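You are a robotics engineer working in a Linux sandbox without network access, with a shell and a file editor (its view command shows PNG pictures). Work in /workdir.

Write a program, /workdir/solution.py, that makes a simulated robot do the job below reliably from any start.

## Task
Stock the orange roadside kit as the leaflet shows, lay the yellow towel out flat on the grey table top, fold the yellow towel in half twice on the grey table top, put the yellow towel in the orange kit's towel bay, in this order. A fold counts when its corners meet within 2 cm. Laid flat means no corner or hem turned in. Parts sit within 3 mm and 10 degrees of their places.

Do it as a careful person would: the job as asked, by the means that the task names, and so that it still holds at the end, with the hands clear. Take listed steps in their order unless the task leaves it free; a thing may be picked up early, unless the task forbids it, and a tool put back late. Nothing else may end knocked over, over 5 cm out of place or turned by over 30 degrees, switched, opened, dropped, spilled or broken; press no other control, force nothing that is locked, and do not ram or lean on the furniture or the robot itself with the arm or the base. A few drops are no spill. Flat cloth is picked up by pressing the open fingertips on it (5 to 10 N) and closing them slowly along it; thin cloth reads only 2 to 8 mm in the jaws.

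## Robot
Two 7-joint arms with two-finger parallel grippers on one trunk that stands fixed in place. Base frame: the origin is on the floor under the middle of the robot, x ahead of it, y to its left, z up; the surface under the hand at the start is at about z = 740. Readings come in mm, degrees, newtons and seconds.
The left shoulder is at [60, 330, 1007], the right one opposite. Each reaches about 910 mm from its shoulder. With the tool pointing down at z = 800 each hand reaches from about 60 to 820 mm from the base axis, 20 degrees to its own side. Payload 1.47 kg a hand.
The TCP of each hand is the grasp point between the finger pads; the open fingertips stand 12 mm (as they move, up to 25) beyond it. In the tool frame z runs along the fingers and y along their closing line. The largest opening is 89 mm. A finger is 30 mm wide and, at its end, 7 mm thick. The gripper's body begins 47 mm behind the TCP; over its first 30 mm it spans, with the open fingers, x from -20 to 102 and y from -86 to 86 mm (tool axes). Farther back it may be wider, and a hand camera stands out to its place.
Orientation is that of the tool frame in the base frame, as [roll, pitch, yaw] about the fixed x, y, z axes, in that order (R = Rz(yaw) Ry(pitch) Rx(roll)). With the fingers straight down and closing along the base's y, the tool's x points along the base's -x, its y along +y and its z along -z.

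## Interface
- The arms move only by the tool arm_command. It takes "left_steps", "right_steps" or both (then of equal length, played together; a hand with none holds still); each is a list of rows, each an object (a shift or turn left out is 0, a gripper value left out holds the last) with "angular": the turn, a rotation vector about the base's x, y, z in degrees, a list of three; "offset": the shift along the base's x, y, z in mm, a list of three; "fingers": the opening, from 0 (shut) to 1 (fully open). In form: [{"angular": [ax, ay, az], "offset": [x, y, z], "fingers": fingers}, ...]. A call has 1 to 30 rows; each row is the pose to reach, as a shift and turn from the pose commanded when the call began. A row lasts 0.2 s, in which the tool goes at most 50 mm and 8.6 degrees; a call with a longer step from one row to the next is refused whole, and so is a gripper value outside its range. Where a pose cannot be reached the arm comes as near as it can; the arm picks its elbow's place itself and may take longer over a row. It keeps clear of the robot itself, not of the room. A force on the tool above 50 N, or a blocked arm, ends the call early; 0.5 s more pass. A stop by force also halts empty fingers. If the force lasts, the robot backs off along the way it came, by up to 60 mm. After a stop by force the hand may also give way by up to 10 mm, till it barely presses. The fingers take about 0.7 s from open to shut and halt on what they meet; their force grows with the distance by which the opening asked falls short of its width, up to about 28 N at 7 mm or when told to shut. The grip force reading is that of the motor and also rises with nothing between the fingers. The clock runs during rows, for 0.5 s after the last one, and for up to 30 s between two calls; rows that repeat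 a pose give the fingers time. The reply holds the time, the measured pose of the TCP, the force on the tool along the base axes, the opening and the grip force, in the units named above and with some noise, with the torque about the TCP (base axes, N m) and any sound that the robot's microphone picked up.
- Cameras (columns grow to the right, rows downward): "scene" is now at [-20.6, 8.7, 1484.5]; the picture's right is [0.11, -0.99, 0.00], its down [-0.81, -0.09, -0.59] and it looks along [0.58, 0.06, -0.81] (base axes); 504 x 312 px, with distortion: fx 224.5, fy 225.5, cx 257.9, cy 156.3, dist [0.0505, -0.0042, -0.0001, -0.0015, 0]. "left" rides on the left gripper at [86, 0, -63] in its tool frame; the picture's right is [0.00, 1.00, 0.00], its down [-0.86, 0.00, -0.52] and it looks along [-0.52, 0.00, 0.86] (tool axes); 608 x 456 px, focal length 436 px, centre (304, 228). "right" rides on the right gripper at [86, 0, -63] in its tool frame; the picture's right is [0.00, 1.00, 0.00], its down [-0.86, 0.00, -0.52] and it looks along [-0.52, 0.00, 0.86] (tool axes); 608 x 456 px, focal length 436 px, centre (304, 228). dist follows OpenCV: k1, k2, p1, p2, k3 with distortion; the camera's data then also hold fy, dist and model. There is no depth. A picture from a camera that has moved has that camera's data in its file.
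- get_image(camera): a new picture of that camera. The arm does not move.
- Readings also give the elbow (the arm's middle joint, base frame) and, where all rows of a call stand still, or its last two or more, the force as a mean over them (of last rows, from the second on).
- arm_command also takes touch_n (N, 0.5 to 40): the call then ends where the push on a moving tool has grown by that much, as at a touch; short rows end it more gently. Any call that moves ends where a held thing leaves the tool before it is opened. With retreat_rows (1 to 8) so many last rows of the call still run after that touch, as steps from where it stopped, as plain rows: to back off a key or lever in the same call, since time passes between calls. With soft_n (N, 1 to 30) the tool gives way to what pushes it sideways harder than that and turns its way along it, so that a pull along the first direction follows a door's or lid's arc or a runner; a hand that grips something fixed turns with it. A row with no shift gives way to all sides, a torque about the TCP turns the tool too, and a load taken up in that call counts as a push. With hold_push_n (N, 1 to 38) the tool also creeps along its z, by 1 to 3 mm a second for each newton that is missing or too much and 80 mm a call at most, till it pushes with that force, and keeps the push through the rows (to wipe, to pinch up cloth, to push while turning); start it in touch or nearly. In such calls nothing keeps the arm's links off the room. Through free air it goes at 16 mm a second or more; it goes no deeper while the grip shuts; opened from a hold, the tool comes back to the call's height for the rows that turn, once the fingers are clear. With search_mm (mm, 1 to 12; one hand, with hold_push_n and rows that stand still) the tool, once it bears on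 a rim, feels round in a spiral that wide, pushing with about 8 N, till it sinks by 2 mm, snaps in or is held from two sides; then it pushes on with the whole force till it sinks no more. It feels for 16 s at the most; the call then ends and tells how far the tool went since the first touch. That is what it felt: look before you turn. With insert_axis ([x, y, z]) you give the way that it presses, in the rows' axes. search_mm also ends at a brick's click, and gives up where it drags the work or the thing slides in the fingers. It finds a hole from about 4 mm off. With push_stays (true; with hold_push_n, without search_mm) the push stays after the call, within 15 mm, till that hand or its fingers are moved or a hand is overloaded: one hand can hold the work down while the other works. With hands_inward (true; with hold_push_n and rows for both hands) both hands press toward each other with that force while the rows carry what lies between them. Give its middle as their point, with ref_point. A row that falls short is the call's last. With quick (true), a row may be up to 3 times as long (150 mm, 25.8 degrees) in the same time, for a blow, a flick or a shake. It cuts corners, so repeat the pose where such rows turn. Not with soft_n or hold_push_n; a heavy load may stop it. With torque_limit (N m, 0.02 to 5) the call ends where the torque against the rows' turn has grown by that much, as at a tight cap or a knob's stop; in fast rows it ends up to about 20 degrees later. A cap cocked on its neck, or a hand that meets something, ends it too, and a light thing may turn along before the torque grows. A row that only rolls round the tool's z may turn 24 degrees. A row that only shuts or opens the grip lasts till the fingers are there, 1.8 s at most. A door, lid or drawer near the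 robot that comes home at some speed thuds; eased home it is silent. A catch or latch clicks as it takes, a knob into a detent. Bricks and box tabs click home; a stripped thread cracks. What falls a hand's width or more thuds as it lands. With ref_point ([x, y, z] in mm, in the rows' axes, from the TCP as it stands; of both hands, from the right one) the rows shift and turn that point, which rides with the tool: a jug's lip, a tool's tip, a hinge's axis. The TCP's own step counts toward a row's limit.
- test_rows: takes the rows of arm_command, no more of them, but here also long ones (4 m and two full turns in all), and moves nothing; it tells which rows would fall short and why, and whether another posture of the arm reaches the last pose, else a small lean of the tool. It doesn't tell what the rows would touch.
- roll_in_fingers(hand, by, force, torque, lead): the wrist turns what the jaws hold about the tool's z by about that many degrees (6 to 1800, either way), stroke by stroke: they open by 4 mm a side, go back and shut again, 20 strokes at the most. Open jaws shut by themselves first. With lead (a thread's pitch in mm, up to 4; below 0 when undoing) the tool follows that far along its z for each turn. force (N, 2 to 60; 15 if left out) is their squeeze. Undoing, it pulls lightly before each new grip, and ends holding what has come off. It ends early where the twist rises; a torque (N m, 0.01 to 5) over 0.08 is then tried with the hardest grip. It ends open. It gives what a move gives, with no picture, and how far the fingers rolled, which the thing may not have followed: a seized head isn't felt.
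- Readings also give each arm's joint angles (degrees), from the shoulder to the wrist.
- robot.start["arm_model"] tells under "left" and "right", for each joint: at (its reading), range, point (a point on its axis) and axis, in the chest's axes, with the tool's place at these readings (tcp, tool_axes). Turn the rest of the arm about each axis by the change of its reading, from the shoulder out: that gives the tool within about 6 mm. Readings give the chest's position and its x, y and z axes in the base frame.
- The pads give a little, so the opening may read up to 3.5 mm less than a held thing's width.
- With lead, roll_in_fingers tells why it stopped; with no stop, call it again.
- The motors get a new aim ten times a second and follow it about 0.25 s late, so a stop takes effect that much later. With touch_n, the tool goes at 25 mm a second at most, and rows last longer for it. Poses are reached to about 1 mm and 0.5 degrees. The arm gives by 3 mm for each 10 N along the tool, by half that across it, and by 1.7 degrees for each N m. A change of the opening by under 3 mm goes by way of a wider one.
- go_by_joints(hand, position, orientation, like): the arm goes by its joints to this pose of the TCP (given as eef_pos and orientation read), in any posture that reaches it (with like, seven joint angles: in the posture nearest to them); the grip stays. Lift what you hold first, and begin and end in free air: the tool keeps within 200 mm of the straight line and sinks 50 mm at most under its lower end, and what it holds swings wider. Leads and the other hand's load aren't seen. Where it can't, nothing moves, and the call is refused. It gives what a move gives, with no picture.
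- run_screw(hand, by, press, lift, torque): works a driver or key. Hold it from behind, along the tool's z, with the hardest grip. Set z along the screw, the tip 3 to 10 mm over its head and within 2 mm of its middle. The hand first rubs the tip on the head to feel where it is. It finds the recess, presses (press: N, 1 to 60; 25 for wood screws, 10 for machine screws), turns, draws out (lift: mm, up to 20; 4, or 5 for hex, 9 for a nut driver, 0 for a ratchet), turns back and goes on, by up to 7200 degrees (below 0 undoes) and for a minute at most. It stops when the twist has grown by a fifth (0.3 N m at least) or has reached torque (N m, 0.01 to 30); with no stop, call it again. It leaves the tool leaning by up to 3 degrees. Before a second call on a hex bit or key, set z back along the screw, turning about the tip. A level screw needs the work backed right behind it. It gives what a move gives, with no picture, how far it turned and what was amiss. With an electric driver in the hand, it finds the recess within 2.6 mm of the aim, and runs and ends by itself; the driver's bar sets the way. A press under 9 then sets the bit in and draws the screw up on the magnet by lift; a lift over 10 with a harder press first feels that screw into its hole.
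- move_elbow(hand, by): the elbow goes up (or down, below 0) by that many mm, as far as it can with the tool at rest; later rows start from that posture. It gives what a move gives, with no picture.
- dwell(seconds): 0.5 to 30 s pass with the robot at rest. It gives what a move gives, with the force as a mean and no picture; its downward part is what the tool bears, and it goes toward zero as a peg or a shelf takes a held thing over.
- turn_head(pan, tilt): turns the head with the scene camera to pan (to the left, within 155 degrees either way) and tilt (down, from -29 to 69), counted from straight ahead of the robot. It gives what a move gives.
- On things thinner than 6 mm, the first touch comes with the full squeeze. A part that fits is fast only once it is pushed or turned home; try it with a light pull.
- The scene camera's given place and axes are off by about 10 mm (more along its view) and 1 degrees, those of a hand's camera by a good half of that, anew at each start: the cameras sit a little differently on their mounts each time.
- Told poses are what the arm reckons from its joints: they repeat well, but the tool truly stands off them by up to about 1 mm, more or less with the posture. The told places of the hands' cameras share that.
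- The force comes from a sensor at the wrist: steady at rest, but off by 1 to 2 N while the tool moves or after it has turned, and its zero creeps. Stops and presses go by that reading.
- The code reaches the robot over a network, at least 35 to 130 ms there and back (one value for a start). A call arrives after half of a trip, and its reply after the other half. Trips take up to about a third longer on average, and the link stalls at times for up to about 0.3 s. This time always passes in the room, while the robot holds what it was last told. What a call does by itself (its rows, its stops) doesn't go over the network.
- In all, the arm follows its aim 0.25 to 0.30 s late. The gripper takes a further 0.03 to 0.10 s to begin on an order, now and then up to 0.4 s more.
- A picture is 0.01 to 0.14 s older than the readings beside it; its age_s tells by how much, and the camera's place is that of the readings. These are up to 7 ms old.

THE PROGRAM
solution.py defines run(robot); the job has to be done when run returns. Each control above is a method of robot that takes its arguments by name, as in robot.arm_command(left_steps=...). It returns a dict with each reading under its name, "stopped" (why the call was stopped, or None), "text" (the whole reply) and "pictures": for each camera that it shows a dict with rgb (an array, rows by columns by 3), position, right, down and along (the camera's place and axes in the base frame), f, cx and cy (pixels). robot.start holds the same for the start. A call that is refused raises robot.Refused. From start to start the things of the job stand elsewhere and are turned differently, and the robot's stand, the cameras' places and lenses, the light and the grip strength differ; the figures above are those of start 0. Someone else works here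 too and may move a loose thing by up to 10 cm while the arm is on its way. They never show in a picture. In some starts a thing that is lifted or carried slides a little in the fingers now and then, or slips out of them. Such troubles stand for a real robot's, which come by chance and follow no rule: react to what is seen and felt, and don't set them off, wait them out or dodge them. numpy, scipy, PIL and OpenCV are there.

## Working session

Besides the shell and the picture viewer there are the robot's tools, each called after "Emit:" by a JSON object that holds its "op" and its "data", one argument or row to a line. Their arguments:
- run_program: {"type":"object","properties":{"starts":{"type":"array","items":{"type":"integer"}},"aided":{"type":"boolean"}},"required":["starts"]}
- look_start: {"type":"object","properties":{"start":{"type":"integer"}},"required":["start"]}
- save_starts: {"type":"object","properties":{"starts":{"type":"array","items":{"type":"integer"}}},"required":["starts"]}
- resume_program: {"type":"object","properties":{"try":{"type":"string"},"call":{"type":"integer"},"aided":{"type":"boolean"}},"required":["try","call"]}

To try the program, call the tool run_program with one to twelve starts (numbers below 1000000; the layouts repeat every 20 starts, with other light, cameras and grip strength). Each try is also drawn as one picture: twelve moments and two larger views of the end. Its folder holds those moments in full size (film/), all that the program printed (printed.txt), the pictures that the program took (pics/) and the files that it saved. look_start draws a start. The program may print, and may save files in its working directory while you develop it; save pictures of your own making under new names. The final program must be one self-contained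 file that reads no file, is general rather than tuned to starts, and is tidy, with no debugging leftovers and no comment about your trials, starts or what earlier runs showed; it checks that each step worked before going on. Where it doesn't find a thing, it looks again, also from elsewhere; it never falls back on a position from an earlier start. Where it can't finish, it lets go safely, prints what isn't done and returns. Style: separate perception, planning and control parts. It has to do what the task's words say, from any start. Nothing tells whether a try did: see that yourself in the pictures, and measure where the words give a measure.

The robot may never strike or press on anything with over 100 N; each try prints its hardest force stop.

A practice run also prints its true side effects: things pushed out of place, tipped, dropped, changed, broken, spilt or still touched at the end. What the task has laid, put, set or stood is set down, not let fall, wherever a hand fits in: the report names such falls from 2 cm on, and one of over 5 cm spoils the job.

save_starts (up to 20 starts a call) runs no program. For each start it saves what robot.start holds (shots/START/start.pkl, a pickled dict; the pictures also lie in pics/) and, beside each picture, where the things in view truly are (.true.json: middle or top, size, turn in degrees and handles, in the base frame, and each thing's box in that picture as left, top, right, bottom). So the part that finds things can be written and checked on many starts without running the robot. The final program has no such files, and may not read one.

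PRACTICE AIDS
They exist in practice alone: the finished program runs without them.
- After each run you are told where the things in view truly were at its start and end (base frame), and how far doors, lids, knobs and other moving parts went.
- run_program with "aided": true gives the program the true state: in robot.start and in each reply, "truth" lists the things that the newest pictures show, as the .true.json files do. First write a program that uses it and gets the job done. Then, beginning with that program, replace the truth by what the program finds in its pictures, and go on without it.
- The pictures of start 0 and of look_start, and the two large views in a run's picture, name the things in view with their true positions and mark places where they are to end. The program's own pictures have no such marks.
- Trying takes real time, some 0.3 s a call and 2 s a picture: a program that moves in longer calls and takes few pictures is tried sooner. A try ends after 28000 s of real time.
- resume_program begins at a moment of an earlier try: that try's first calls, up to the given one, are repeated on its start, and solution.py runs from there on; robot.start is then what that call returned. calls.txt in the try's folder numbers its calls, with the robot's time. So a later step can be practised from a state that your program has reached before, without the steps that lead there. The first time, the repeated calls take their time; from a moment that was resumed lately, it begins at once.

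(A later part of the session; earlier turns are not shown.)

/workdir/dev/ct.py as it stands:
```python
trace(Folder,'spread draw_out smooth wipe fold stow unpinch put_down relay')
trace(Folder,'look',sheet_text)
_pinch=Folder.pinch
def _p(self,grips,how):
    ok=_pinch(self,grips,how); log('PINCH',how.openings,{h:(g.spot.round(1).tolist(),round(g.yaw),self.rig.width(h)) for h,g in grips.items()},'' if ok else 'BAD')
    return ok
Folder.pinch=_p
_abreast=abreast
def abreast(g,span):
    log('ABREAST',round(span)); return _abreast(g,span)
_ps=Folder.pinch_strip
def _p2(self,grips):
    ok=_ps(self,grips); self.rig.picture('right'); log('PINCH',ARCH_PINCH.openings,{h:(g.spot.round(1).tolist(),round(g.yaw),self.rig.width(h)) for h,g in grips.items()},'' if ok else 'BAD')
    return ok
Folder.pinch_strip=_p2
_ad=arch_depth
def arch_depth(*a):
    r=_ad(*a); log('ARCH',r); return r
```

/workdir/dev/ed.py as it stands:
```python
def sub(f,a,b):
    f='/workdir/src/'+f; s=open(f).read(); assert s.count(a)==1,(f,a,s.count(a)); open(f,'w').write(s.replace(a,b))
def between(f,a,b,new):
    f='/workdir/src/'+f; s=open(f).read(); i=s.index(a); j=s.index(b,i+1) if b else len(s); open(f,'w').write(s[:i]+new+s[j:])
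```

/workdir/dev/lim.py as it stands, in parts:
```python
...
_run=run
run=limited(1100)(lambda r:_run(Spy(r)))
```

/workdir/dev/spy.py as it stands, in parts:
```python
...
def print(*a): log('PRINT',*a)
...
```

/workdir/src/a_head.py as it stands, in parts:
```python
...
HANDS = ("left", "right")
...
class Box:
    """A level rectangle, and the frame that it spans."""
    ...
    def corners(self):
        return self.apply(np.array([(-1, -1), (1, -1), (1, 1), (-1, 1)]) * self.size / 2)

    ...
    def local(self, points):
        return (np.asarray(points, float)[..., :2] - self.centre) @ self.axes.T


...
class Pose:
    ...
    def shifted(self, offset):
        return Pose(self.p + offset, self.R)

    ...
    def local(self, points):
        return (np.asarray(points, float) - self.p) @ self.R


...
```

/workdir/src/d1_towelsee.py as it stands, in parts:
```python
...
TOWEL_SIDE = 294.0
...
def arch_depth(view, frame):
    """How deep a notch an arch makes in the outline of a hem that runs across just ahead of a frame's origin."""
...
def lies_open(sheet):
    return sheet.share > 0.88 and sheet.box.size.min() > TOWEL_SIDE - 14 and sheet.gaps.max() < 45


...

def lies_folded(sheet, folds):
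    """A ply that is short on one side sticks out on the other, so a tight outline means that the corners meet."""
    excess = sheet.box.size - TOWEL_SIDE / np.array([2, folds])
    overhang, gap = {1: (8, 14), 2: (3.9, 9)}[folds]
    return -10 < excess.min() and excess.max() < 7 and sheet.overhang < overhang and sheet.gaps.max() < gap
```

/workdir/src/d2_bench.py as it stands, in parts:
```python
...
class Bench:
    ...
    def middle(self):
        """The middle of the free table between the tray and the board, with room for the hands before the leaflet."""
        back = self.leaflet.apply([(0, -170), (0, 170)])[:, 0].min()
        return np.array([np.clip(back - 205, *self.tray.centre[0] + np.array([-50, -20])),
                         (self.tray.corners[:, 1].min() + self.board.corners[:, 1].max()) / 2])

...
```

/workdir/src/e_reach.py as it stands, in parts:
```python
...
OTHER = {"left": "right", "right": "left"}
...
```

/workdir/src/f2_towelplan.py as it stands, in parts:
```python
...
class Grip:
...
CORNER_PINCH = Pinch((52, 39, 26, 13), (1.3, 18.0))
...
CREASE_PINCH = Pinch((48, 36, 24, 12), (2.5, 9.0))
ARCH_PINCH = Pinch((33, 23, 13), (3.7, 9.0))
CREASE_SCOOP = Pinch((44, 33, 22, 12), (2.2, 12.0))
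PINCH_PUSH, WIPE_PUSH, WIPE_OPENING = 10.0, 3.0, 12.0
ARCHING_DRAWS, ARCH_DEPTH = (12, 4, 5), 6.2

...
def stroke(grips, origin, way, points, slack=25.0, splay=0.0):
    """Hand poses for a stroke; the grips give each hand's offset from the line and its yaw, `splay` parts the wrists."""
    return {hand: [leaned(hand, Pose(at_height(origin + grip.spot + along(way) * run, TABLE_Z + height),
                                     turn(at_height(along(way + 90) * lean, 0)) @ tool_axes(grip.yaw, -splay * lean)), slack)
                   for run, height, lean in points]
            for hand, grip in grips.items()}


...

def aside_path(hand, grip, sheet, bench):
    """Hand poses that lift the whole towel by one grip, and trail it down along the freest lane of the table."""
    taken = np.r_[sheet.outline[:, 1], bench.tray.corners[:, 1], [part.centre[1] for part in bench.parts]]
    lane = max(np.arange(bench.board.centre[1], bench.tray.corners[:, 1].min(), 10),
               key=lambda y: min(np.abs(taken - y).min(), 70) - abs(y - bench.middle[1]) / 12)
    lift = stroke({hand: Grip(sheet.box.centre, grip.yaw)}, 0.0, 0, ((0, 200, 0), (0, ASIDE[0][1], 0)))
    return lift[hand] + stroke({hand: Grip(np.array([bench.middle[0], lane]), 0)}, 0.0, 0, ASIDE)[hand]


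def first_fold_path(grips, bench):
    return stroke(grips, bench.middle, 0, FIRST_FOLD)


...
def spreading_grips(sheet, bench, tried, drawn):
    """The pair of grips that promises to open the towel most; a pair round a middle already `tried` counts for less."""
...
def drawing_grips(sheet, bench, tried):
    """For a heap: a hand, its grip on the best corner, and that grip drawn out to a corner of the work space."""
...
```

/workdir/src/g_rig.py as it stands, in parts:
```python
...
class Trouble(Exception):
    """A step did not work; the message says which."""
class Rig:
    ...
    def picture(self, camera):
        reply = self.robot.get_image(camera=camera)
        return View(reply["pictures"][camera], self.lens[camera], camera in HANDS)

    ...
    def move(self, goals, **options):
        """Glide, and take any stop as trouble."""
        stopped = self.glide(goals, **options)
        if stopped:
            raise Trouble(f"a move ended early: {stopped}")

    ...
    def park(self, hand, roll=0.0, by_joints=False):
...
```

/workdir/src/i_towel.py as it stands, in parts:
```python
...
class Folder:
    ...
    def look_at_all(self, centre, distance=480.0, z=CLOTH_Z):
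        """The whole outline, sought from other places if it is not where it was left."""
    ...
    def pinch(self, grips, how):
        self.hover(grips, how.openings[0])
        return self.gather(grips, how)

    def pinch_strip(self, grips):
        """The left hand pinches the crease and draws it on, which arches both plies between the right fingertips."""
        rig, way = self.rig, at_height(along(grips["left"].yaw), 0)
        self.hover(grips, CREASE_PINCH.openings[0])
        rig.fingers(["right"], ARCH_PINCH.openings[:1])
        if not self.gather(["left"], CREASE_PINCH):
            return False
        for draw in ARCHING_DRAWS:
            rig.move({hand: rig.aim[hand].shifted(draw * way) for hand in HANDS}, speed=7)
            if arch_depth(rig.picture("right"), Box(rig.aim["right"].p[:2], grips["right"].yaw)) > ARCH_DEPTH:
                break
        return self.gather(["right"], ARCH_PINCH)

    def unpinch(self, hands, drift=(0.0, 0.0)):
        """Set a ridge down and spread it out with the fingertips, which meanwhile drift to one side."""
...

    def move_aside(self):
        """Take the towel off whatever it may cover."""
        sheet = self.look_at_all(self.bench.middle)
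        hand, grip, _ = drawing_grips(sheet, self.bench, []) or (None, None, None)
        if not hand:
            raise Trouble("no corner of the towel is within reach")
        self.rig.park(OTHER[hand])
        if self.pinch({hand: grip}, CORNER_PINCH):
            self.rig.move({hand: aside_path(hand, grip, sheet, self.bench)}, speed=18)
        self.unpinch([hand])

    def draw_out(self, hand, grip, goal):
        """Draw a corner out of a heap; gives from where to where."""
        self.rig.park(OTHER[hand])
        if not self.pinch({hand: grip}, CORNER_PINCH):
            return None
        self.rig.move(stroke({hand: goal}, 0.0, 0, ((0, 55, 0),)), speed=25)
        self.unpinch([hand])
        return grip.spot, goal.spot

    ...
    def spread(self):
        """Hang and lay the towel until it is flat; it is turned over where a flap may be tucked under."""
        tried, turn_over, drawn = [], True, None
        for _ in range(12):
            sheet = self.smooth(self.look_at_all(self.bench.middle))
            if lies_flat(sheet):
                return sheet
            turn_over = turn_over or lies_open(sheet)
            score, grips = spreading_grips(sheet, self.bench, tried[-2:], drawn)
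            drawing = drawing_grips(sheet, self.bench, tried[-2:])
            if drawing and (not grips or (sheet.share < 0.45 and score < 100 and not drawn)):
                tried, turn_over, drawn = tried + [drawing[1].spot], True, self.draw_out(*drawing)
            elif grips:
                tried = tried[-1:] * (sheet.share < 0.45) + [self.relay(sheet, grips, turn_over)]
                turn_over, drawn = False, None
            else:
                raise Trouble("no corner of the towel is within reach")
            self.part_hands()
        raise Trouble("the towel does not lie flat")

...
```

```bash
cd /workdir && cat src/f1_partplan.py src/d2_bench.py; cat dev/pt.py dev/pl.py
```

```text
# =============================================================================
# Planning: the parts
# =============================================================================

GRIP_DEPTH = 8.0
GRIP_PLAY = 20.0
HOVER_Z = TABLE_Z + 125


@dataclass(frozen=True)
class Hold:
    """A way to take a part: the tool's yaw and tilt in the part's frame, and its pose in the room."""
    yaw: float
    tilt: float
    pose: Pose


@dataclass(frozen=True)
class Move:
    """A hand takes a part at one pose and leaves it at another: in its hole, or where it can be taken better."""
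    hand: str
    part: Part
    pick: Pose
    place: Pose
    final: bool

    @property
    def opening(self):
        return self.part.kind.width + GRIP_PLAY

    @property
    def boxes(self):
        held = self.pick.local(self.part.surface())
        return np.vstack([hand_boxes(self.part.kind.width), [[held.min(axis=0), held.max(axis=0)]]])


def looking_poses(hand, part, bench):
    """Three poses from which the hand's camera sees a part from close by, and from sides as different as can be."""
    point, boxes, obstacles = at_height(part.centre, TABLE_Z + 25), hand_boxes(FULL_OPENING), bench.obstacles()
    outward = azimuth(hand, point)
    choices = [(viewing(point, outward + roll, tilt, distance), abs(tilt) / 4 + abs(roll) / 40 + distance / 8)
               for roll in range(-135, 136, 15) for tilt in (-15, 0, 15, 30, 45, 60) for distance in (190, 250, 320)]
    poses = []
    for roll in (-105, 0, 105):
        wanted = tool_axes(outward + roll) @ CAMERA_SIGHT
        for pose, _ in sorted(choices, key=lambda choice: angle_between(choice[0].R @ CAMERA_SIGHT, wanted) + choice[1]):
            if (all(angle_between(pose.R @ CAMERA_SIGHT, other.R @ CAMERA_SIGHT) > 18 for other in poses)
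                    and within_reach(hand, pose, 140) and clearance(pose, boxes, obstacles) > 16):
                poses.append(pose)
                break
    return sorted(poses, key=lambda pose: wrist_roll(hand, pose.p, tool_yaw(pose.R)))


def holds(hand, part, bench, tilts):
    """The ways to take a part with the fingers closing about level, the easiest first."""
    kind, boxes, choices = part.kind, hand_boxes(part.kind.width), []
    on_flats = part.spin is not None and kind.period < 360 and part.tilt < 1
    anchor = part.frame.apply(UP * (kind.grip_height + GRIP_DEPTH))
    for step, tilt in itertools.product(range(0, 360, 15), tilts):
        yaw = step + (part.spin + 90 if on_flats else 0)
        axes = part.frame.R @ tool_axes(yaw, tilt)
        lean, cant = angle_between(axes[:, 2], -UP), abs(90 - angle_between(axes[:, 1], UP))
        if lean < 51 and cant < (26 if part.tilt < 45 else 10):
            slant = along(abs(tilt))
            off_foot = max(2.5 + FINGER_WIDTH / 2 * slant[1] - kind.grip_height - GRIP_DEPTH * (1 - slant[0]), 0)
            pose = Pose(anchor + part.axis * off_foot + axes[:, 2] * (GRIP_DEPTH - tip_length(kind.width)), axes)
            too_deep = max(2 - headroom(pose, boxes, bench), 0)
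            cost = (abs(tilt) + lean ** 2 / 70 + cant / 2 + too_deep + on_flats * 2 * abs(wrap(step, 60))
                    + abs(wrist_roll(hand, anchor, tool_yaw(axes))) / 12)
            if too_deep < 7.5 + 5 * abs(slant.prod()):
                choices.append((cost, Hold(yaw, tilt, pose.shifted(UP * too_deep))))
    return [hold for _, hold in sorted(choices, key=lambda choice: choice[0])]


def setting_pose(part, hold, axes, spot, floor):
    """The pose with given axes in which the held part just bears on the floor at a spot."""
    held = part.moved(hold.pose, Pose(np.zeros(3), axes))
    return Pose(at_height(spot, floor + resting_height(part.kind, held.axis)) - held.centre, axes)


def free_spots(part, bench):
    """Level, roomy spots between the tray and the board that both hands reach, the best first."""
    hull = cv2.convexHull(np.float32([*bench.tray.corners, *bench.board.corners]))
    others = np.vstack([bench.obstacles(but=part)[:, :2], grid_over(bench.tray, 20)])
    choices, spots = [], []
    for spot in grid_over(Box(bench.middle - [0, 120], 0, np.array([360.0, 600.0])), 20):
        room = np.linalg.norm(others - spot, axis=1).min()
        slack = min(posture(hand, Pose(at_height(spot, HOVER_Z), tool_axes(0))).slack for hand in HANDS)
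        if (outside_by(hull, spot) < -36 and room > 50 and slack > 25 and abs(spot[1]) < 250
                and np.ptp(bench.floor(spot + circle(35))) < 1):
            choices.append((min(room, 100) + min(slack, 60) / 2 + spot[1] / 25 - norm(spot - part.centre[:2]) / 25, spot))
    for _, spot in sorted(choices, key=lambda choice: -choice[0]):
        if all(norm(spot - other) > 50 for other in spots):
            spots.append(spot)
    return spots[:10]


class MovePlanner:
    """Finds the next move that brings a part nearer to its hole."""

    def __init__(self, hole, part, bench):
        self.part, self.hole, self.bench = part, hole, bench
        self.obstacles = bench.obstacles(but=part)
        self.boxes = hand_boxes(part.kind.width + GRIP_PLAY)

    def spots(self):
        return free_spots(self.part, self.bench)

    def is_open(self, hand, pose, roll, room, height):
        """Whether the hand can come straight down to a pose."""
        return (all(within_reach(hand, pose.shifted(UP * lift), roll) for lift in (0, 80))
                and headroom(pose, self.boxes, self.bench) > height
                and all(clearance(pose.shifted(UP * lift), self.boxes, self.obstacles) > room for lift in (0, 35, 80)))

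    def into_hole(self, _, hold):
        part, tray = self.part, self.bench.tray
        spot = tray.apply(self.hole.place)
        yaws = (np.arange(0, 360, 15) if part.spin is None
                else hold.yaw - part.spin + tray.yaw + 180 + np.arange(0, 360, part.kind.period))
        for yaw in sorted(yaws, key=lambda yaw: abs(wrist_roll("left", spot, yaw))):
            pose = setting_pose(part, hold, tool_axes(yaw), spot, BAY_Z)
            too_deep = max(FOAM_Z + tip_length(part.kind.width) - pose.p[2], 0)
            if too_deep < HOLE_DEPTH - 5:
                yield pose.shifted(UP * too_deep)

    def stood_up(self, hand, hold):
        """Upright at a free spot, or leaning no more than it will right itself from."""
        kind = self.part.kind
        most = min(0.55 * heading([kind.height / 2, kind.rings[0, 1]]), abs(hold.tilt))
        for lean, spot in itertools.product(np.arange(0, most + 1, 5), self.spots):
            for roll in sorted(range(-150, 151, 15), key=lambda roll: abs(roll - posture(hand, hold.pose).roll / 2)):
                axes = tool_axes(azimuth(hand, spot) + roll, hold.tilt - lean * np.sign(hold.tilt))
                yield setting_pose(self.part, hold, axes, spot, self.bench.floor(spot))

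    def laid_down(self, hand, hold):
        """On its side at a free spot, with its top away from the robot."""
        for spot, way in itertools.product(self.spots, (0, 45, -45, 75, -75)):
            axes = tool_axes(azimuth(hand, spot) + way + 180 * (hold.tilt < 0), hold.tilt - 90 * np.sign(hold.tilt))
            yield setting_pose(self.part, hold, axes, spot, self.bench.floor(spot))

    def best_move(self):
        aims = [("left", self.into_hole, (0,))] * (self.part.tilt < 1)
        aims += [(hand, self.stood_up, range(-70, 81, 10)) for hand in ("right", "left")]
        aims += [(hand, self.laid_down, [*range(-160, -50, 10), *range(60, 161, 10)]) for hand in ("right", "left")]
        for hand, places, tilts in aims:
            choices = holds(hand, self.part, self.bench, tilts)
            final = places == self.into_hole
            for (roll, room), hold in itertools.product(((120, 10), (152, 10), (152, 4)), choices):
                if self.is_open(hand, hold.pose, roll, room, 1):
                    for place in places(hand, hold):
                        if self.is_open(hand, place, roll, room, -1 if final else 1):
                            return Move(hand, self.part, hold.pose, place, final)
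        return None


# =============================================================================
# Perception: the whole table
# =============================================================================

HEAP_HEIGHT = 56.0


@dataclass
class Bench:
    """What stands where on the table."""
    tray: Box
    board: Box
    leaflet: Box
    towel: Sheet = None
    parts: list = field(default_factory=list)

    @property
    def bay(self):
        return Box(self.tray.apply(BAY_MIDDLE), self.tray.yaw, BAY_SIZE)

    @property
    def front(self):
        """How near to the robot things may lie."""
        return self.tray.corners[:, 0].min() - 25

    @property
    def middle(self):
        """The middle of the free table between the tray and the board, with room for the hands before the leaflet."""
        back = self.leaflet.apply([(0, -170), (0, 170)])[:, 0].min()
        return np.array([np.clip(back - 205, *self.tray.centre[0] + np.array([-50, -20])),
                         (self.tray.corners[:, 1].min() + self.board.corners[:, 1].max()) / 2])

    def floor(self, points):
        height = np.full(np.shape(points)[:-1], TABLE_Z)
        inner = replace(self.tray, size=TRAY_SIZE - 14)
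        for box, z in ((self.board, BOARD_Z), (self.tray, RIM_Z), (inner, FOAM_Z), (self.bay, BAY_Z)):
            height = np.where((np.abs(box.local(points)) < box.size / 2 + 1).all(axis=-1), z, height)
        return height

    def open_places(self):
        """Everywhere that a loose part can lie in plain view."""
        places = grid_over(Box(self.middle + [90, -20], 0, np.array([640.0, 1160.0])), 5)
        ahead, aside = self.leaflet.local(places).T
        places = places[(ahead < -8) | (np.abs(aside) > LEAFLET_SIZE[1] / 2 + 8)]
        places = places[places[:, 0] > self.front - 35]
        for part in self.parts:
            places = places[np.linalg.norm(places - part.centre[:2], axis=1) > part.kind.radius + 8]
        return places[[outside_by(self.towel.outline, place) > 6 for place in places]] if self.towel else places

    def leaflet_points(self):
        face = grid_over(Box(np.array([LEAFLET_SIZE[0] / 2, 0]), 0, LEAFLET_SIZE), 22)
        run, rise = np.outer(along(LEAFLET_SLOPE), face[:, 0])
        points = np.column_stack([self.leaflet.apply(np.column_stack([run, face[:, 1]])), TABLE_Z + rise])
        edges = points[np.abs(face[:, 1]) > LEAFLET_SIZE[1] / 2 - 1]
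        return np.vstack([points, *(edges - np.outer(edges[:, 2] - TABLE_Z, UP) * share for share in np.arange(1, 9) / 8)])

    def towel_points(self):
        places = np.vstack([grid_over(self.towel.box, 16), self.towel.outline[::6]]) if self.towel else []
        insets = [-outside_by(self.towel.outline, place) for place in places]
        return np.reshape([at_height(place, TABLE_Z + min(10 + 2 * inset, HEAP_HEIGHT))
                           for place, inset in zip(places, insets) if inset > -1], (-1, 3))

    def obstacles(self, but=None):
        """Points on everything that stands up from the floor."""
        return np.vstack([self.leaflet_points, self.towel_points, *(part.surface() for part in self.parts if part is not but)])


def read_bench(rough, close, wide):
    """The bench with all parts that each hand's close and wide views show, and the holes that are still empty."""
    sheets = filter(None, (find_towel(view) for hand in HANDS for view in wide[hand][:3]))
    bench = Bench(find_pattern(TRAY_RIM, close["left"], rough.tray, 50, 8),
                  find_pattern(BOARD, wide["right"][:3], rough.board, 50, 8),
                  find_pattern(LEAFLET, wide["left"][3:5], rough.leaflet, 60, 8) or rough.leaflet,
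                  max(sheets, key=lambda sheet: (sheet.whole, -sheet.share if sheet.whole else sheet.share), default=None))
    if not bench.tray or not bench.board:
        return None, None
    empty = [hole for hole in HOLES if not is_filled(hole, bench.tray, close["left"])]
    if empty:
        bench.tray = find_pattern(pattern_of(empty), close["left"], bench.tray, 6, 0) or bench.tray
    bench.parts = [seated_part(hole, bench.tray) for hole in HOLES if hole not in empty]
    views = [view for hand in HANDS for view in wide[hand] + close[hand]]
    for view, points in itertools.product(views, [bench.leaflet_points] + [part.surface() for part in bench.parts]):
        view.hide(points)
    bench.parts += find_parts([hole.name for hole in empty], views, bench.open_places(), bench.floor)
    return bench, empty


def ptext(p): return 'NONE' if not p else f"{p.name} {p.centre} t{p.tilt:.0f} h{heading(p.axis):.0f} s{p.score:.2f} spin{p.spin}"
def tpart(p):
    T=[t for t in Spy.me.truth or [] if p.name.split()[-1] in t['name']]
    t=min(T,key=lambda t:norm(p.centre-t['centre']),default=None)
    return '' if not t else f" TRUE e{p.centre-t['centre']} t{t['tilt']} y{t['yaw']}"
trace(Surveyor,'survey',lambda r:f"tray {r[0].tray.centre} {r[0].tray.yaw:.1f} board {r[0].board.centre} {r[0].board.yaw:.1f} leaf {r[0].leaflet.centre} {r[0].leaflet.yaw:.1f} {sheet_text(r[0].towel)} EMPTY {len(r[1])}\n"+'\n'.join('   S '+ptext(p) for p in r[0].parts if not p.sunk))
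trace(Stocker,'inspect',lambda p:ptext(p)+tpart(p))
trace(Stocker,'pick insert set_down')
trace(Stocker,'feel_down',lambda h:f'{h:.1f}')
_make=Stocker.make
def _m(self,m):
    ln=lambda q:f"{q.p} y{tool_yaw(q.R):.0f} l{angle_between(q.R[:,2],-UP):.0f} r{posture(m.hand,q).roll:.0f}"
    log('MOVE',m.hand,m.part.name,ln(m.pick),'->',ln(m.place),'FINAL'*m.final); return _make(self,m)
Stocker.make=_m
_is_there=is_there
def is_there(p,vs,within=3.0):
    f=refine(p,vs,tilt=p.tilt); r=_is_there(p,vs,within); log('THERE',r,p.name,len(vs),p.sunk,f'{f.score:.2f}',f.centre-p.centre,tpart(p) if len(vs)==1 else ''); return r
_fp=find_pattern
def find_pattern(pat,vs,g,*a):
    r=_fp(pat,vs,g,*a); log('PATTERN',pat.shade,len(vs),a,'NONE' if not r else f'{r.centre} d{r.centre-g.centre} {r.yaw:.1f} s{pattern_support(pat,vs,r.centre,r.yaw,1.0):.2f} s0{pattern_support(pat,vs,g.centre,g.yaw,2.0):.2f}'); return r
"pl.py RUNDIR [from to] : compact log; without range only the marks"
import sys,re
L=open(f'/workdir/runs/{sys.argv[1]}/log.txt').read().splitlines(); a,b=map(int,sys.argv[2:4]) if len(sys.argv)>3 else (0,0); n=0; t=0; o=[]
for l in L:
    m=re.match(r'  # (\d+)',l)
    if m: n=int(m[1])
    q=re.match(r'  # \d+ \w\w\w ([\d.]+) (\d+)',l)
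    if q: t=round(float(q[1])); rt=q[2]
    if b:
        if a<=n<=b: print(re.sub(r' M\[.*?\]| o\[.*?\]| j\[.*?\]|TOWEL.*| stopped in row| \(\w+ hand\): the force on the tool changed.*','',l)[:230])
    elif l.startswith('MOVE'): w=l.split(); o.append(f"{w[1][0].upper()}:{(w[3] if w[3][0]!='[' else w[2])[:3]}{'' if 'FINAL' in l else '~'}#{n}")
    elif re.match(r'>+ (survey|spread|fold|stow|move_aside|wipe|relay|draw_out)',l): o.append(f"{l.split()[1]}#{n}"+(f"@{t}" if l[1]==' ' else ''))
    elif l.startswith('PRINT'): o.append(f'[#{n} {l[6:].replace("Setback: ","")}]')
    elif 'BAD' in l: o.append(f'BAD#{n}')
    elif 'searc' in l: o.append(f'search#{n}')
    elif 'STOP' in l and 'by as much' not in l or 'reach' in l and m or 'REFUSED' in l: o.append(f'<#{n} {l.split("STOP")[-1][-110:]}>')
if not b: print(sys.argv[1][-8:],*o,f'END {t}s real {rt}')
```

```bash
cd /workdir && cat > /tmp/h.py <<'E'
import json,glob
for s in range(20):
    for f in glob.glob(f'/workdir/shots/{s}/**/*scene*.true.json',recursive=True)[:1]:
        J=json.load(open(f)); J=J if isinstance(J,list) else J.get('things',J)
        t=[t for t in J if 'towel' in t['name'] and 'bay' not in t['name']][0]
        print(s,t.get('lies_open'),t.get('size'),end=' | ')
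E
python3 /tmp/h.py; echo; for s in runs/039_start*; do python3 dev/pl.py ${s#runs/} | sed 's/.*END/END/'; done
```

```text
0 0.35 None | 1 0.36 None | 2 0.44 None | 3 0.37 None | 4 0.35 None | 5 0.38 None | 6 0.37 None | 7 0.36 None | 8 0.36 None | 9 0.36 None | 10 0.38 None | 11 0.39 None | 12 0.34 None | 13 0.38 None | 14 0.37 None | 15 0.37 None | 16 0.39 None | 17 0.37 None | 18 0.37 None | 19 0.38 None | 
END 1102s real 1675
END 1107s real 1672
END 1035s real 2221
END 1060s real 2119
END 1106s real 2372
END 1102s real 2129
END 1101s real 1686
END 1102s real 2187
```

```bash
cd /workdir && python3 - <<'E'
exec(open('/workdir/dev/ed.py').read())
sub('i_towel.py','''        for draw in ARCHING_DRAWS:
            rig.move({hand: rig.aim[hand].shifted(draw * way) for hand in HANDS}, speed=7)
            if arch_depth(rig.picture("right"), Box(rig.aim["right"].p[:2], grips["right"].yaw)) > ARCH_DEPTH:
                break
''','''        depths = []
        for draw in ARCHING_DRAWS:
            rig.move({hand: rig.aim[hand].shifted(draw * way) for hand in HANDS}, speed=7)
            depths.append(arch_depth(rig.picture("right"), Box(rig.aim["right"].p[:2], grips["right"].yaw)))
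            if depths[-1] > ARCH_DEPTH or depths[-1] < max(depths):
                break
''')
sub('f2_towelplan.py','(12, 4, 5), 6.2','(13, 7, 7, 7), 7.7')
sub('f2_towelplan.py','(33, 23, 13), (3.7, 9.0)','(33, 23, 13), (4.1, 9.0)')
sub('d1_towelsee.py','2: (3.9, 9)','2: (4.1, 9)')
sub('d1_towelsee.py','''def lies_folded(sheet, folds):''','''def seeming_folds(sheet):
    """How many times a towel seems to be folded, however untidily."""
    return next((folds for folds in (1, 2) if sheet.share < 0.6 / folds
                 and np.abs(sheet.box.size - TOWEL_SIDE / np.array([2, folds])).max() < 30), 0)


def by_free_corners(sheet):
    """The sheet without those corners of its outline that the folds have made."""
    folds = seeming_folds(sheet)
    free = [corner for corner in sheet.corners if (sheet.box.local(corner.tip)[:folds] < -30).all()]
    return replace(sheet, corners=free or sheet.corners)


def lies_folded(sheet, folds):''')
between('f2_towelplan.py','def aside_path(','def first_fold_path','''def freest_lane(sheet, bench):
    """The y at which the table between the board and the tray is freest of the towel and of the parts."""
    taken = np.r_[sheet.outline[:, 1], bench.tray.corners[:, 1], [part.centre[1] for part in bench.parts]]
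    return max(np.arange(bench.board.centre[1], bench.tray.corners[:, 1].min(), 10),
               key=lambda y: min(np.abs(taken - y).min(), 70) - abs(y - bench.middle[1]) / 12)


def trailing_path(hand, grip, sheet, middle):
    """Hand poses that lift the whole towel by one grip, and trail it down across a spot."""
    lift = stroke({hand: Grip(sheet.box.centre, grip.yaw)}, 0.0, 0, ((0, 200, 0), (0, TRAIL[0][1], 0)))
    return lift[hand] + stroke({hand: Grip(middle, 0)}, 0.0, 0, TRAIL)[hand]


''')
sub('f2_towelplan.py','ASIDE = ','TRAIL = ')
between('i_towel.py','    def move_aside(self):','    def draw_out(','''    def trail(self, sheet, lane):
        """Let the towel hang from one corner, and lay it down along a lane of the table."""
        hand, grip, _ = drawing_grips(by_free_corners(sheet), self.bench, []) or (None, None, None)
        if not hand:
            raise Trouble("no corner of the towel is within reach")
        self.rig.park(OTHER[hand])
        if self.pinch({hand: grip}, CORNER_PINCH):
            self.rig.move({hand: trailing_path(hand, grip, sheet, np.array([self.bench.middle[0], lane]))}, speed=18)
        self.unpinch([hand])

    def move_aside(self):
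        """Take the towel off whatever it may cover."""
        sheet = self.look_at_all(self.bench.middle)
        self.trail(sheet, freest_lane(sheet, self.bench))

''')
sub('i_towel.py','''            turn_over = turn_over or lies_open(sheet)
            score, grips = spreading_grips(sheet, self.bench, tried[-2:], drawn)
            drawing = drawing_grips(sheet, self.bench, tried[-2:])
            if drawing and (''','''            turn_over = turn_over or lies_open(sheet)
            score, grips = spreading_grips(sheet if tried else by_free_corners(sheet), self.bench, tried[-2:], drawn)
            drawing = drawing_grips(sheet, self.bench, tried[-2:])
            if seeming_folds(sheet) == 2:
                self.trail(sheet, self.bench.middle[1])
            elif drawing and (''')
E
sed -i 's/limited(1100)/limited(1450)/' dev/lim.py; sed -i "s/'spread draw_out/'spread trail draw_out/" dev/ct.py; sed -i 's/move_aside|wipe/move_aside|trail|wipe/' dev/pl.py; cat dev/lim.py; sh dev/mk.sh dev/pt.py dev/ct.py dev/lim.py; grep -n "def is_there" -A12 src/c2_parts.py; grep -n "def seating" -A22 src/c2_parts.py
```

```text
trace(Folder,'move_aside')
_run=run
run=limited(1450)(lambda r:_run(Spy(r)))
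201:def is_there(part, views, within=3.0):
202-    """Whether the views show a part just where it is supposed to be."""
203-    fit = refine(part, views, tilt=part.tilt)
204-    return fit.score > 0.7 * part.kind.least and all(
205-        norm(np.cross(fit.centre - part.centre, unit(part.centre - view.pose.p))) < within for view in views)
206-
207-
208-def seating(hole, tray, views):
209-    """By how many degrees the hole's part leans in it, or None if the views do not show it there."""
210-    upright, pivot = seated_part(hole, tray), at_height(tray.apply(hole.place), FOAM_Z)
211-    floor = np.insert(tray.apply(hole.place + circle(0.6 * hole.radius)), 2, BAY_Z + 4, axis=1)
212-    if np.mean([np.nan_to_num(view.shade("orange", view.project(floor))) for view in views]) > 0.6:
213-        return None
208:def seating(hole, tray, views):
209-    """By how many degrees the hole's part leans in it, or None if the views do not show it there."""
210-    upright, pivot = seated_part(hole, tray), at_height(tray.apply(hole.place), FOAM_Z)
211-    floor = np.insert(tray.apply(hole.place + circle(0.6 * hole.radius)), 2, BAY_Z + 4, axis=1)
212-    if np.mean([np.nan_to_num(view.shade("orange", view.project(floor))) for view in views]) > 0.6:
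213-        return None
214-
215-    def merit(x):
216-        axis = unit([*x[2:], 1])
217-        part = replace(upright, centre=pivot + at_height(x, 0) + axis * (upright.centre - pivot)[2], axis=axis)
218-        return part_support(part, views, blur) - 0.004 * norm(x[:2]) ** 2
219-
220-    best = np.zeros(4)
221-    for blur in (4.0, 2.0, 1.0):
222-        best, score = climb(merit, best, blur * np.array([0.3, 0.3, 0.05, 0.05]))
223-    return angle_between([*best[2:], 1], UP) if score > 0.5 * upright.kind.least else None
224-
225-
226-def is_filled(hole, tray, views):
227-    """Whether the views show the hole's part standing straight in it, as far as its height lets that be told."""
228-    lean = seating(hole, tray, views)
229-    return lean is not None and lean < np.clip(350 / (KINDS[hole.name].height - HOLE_DEPTH), 8, 17)
230-
```

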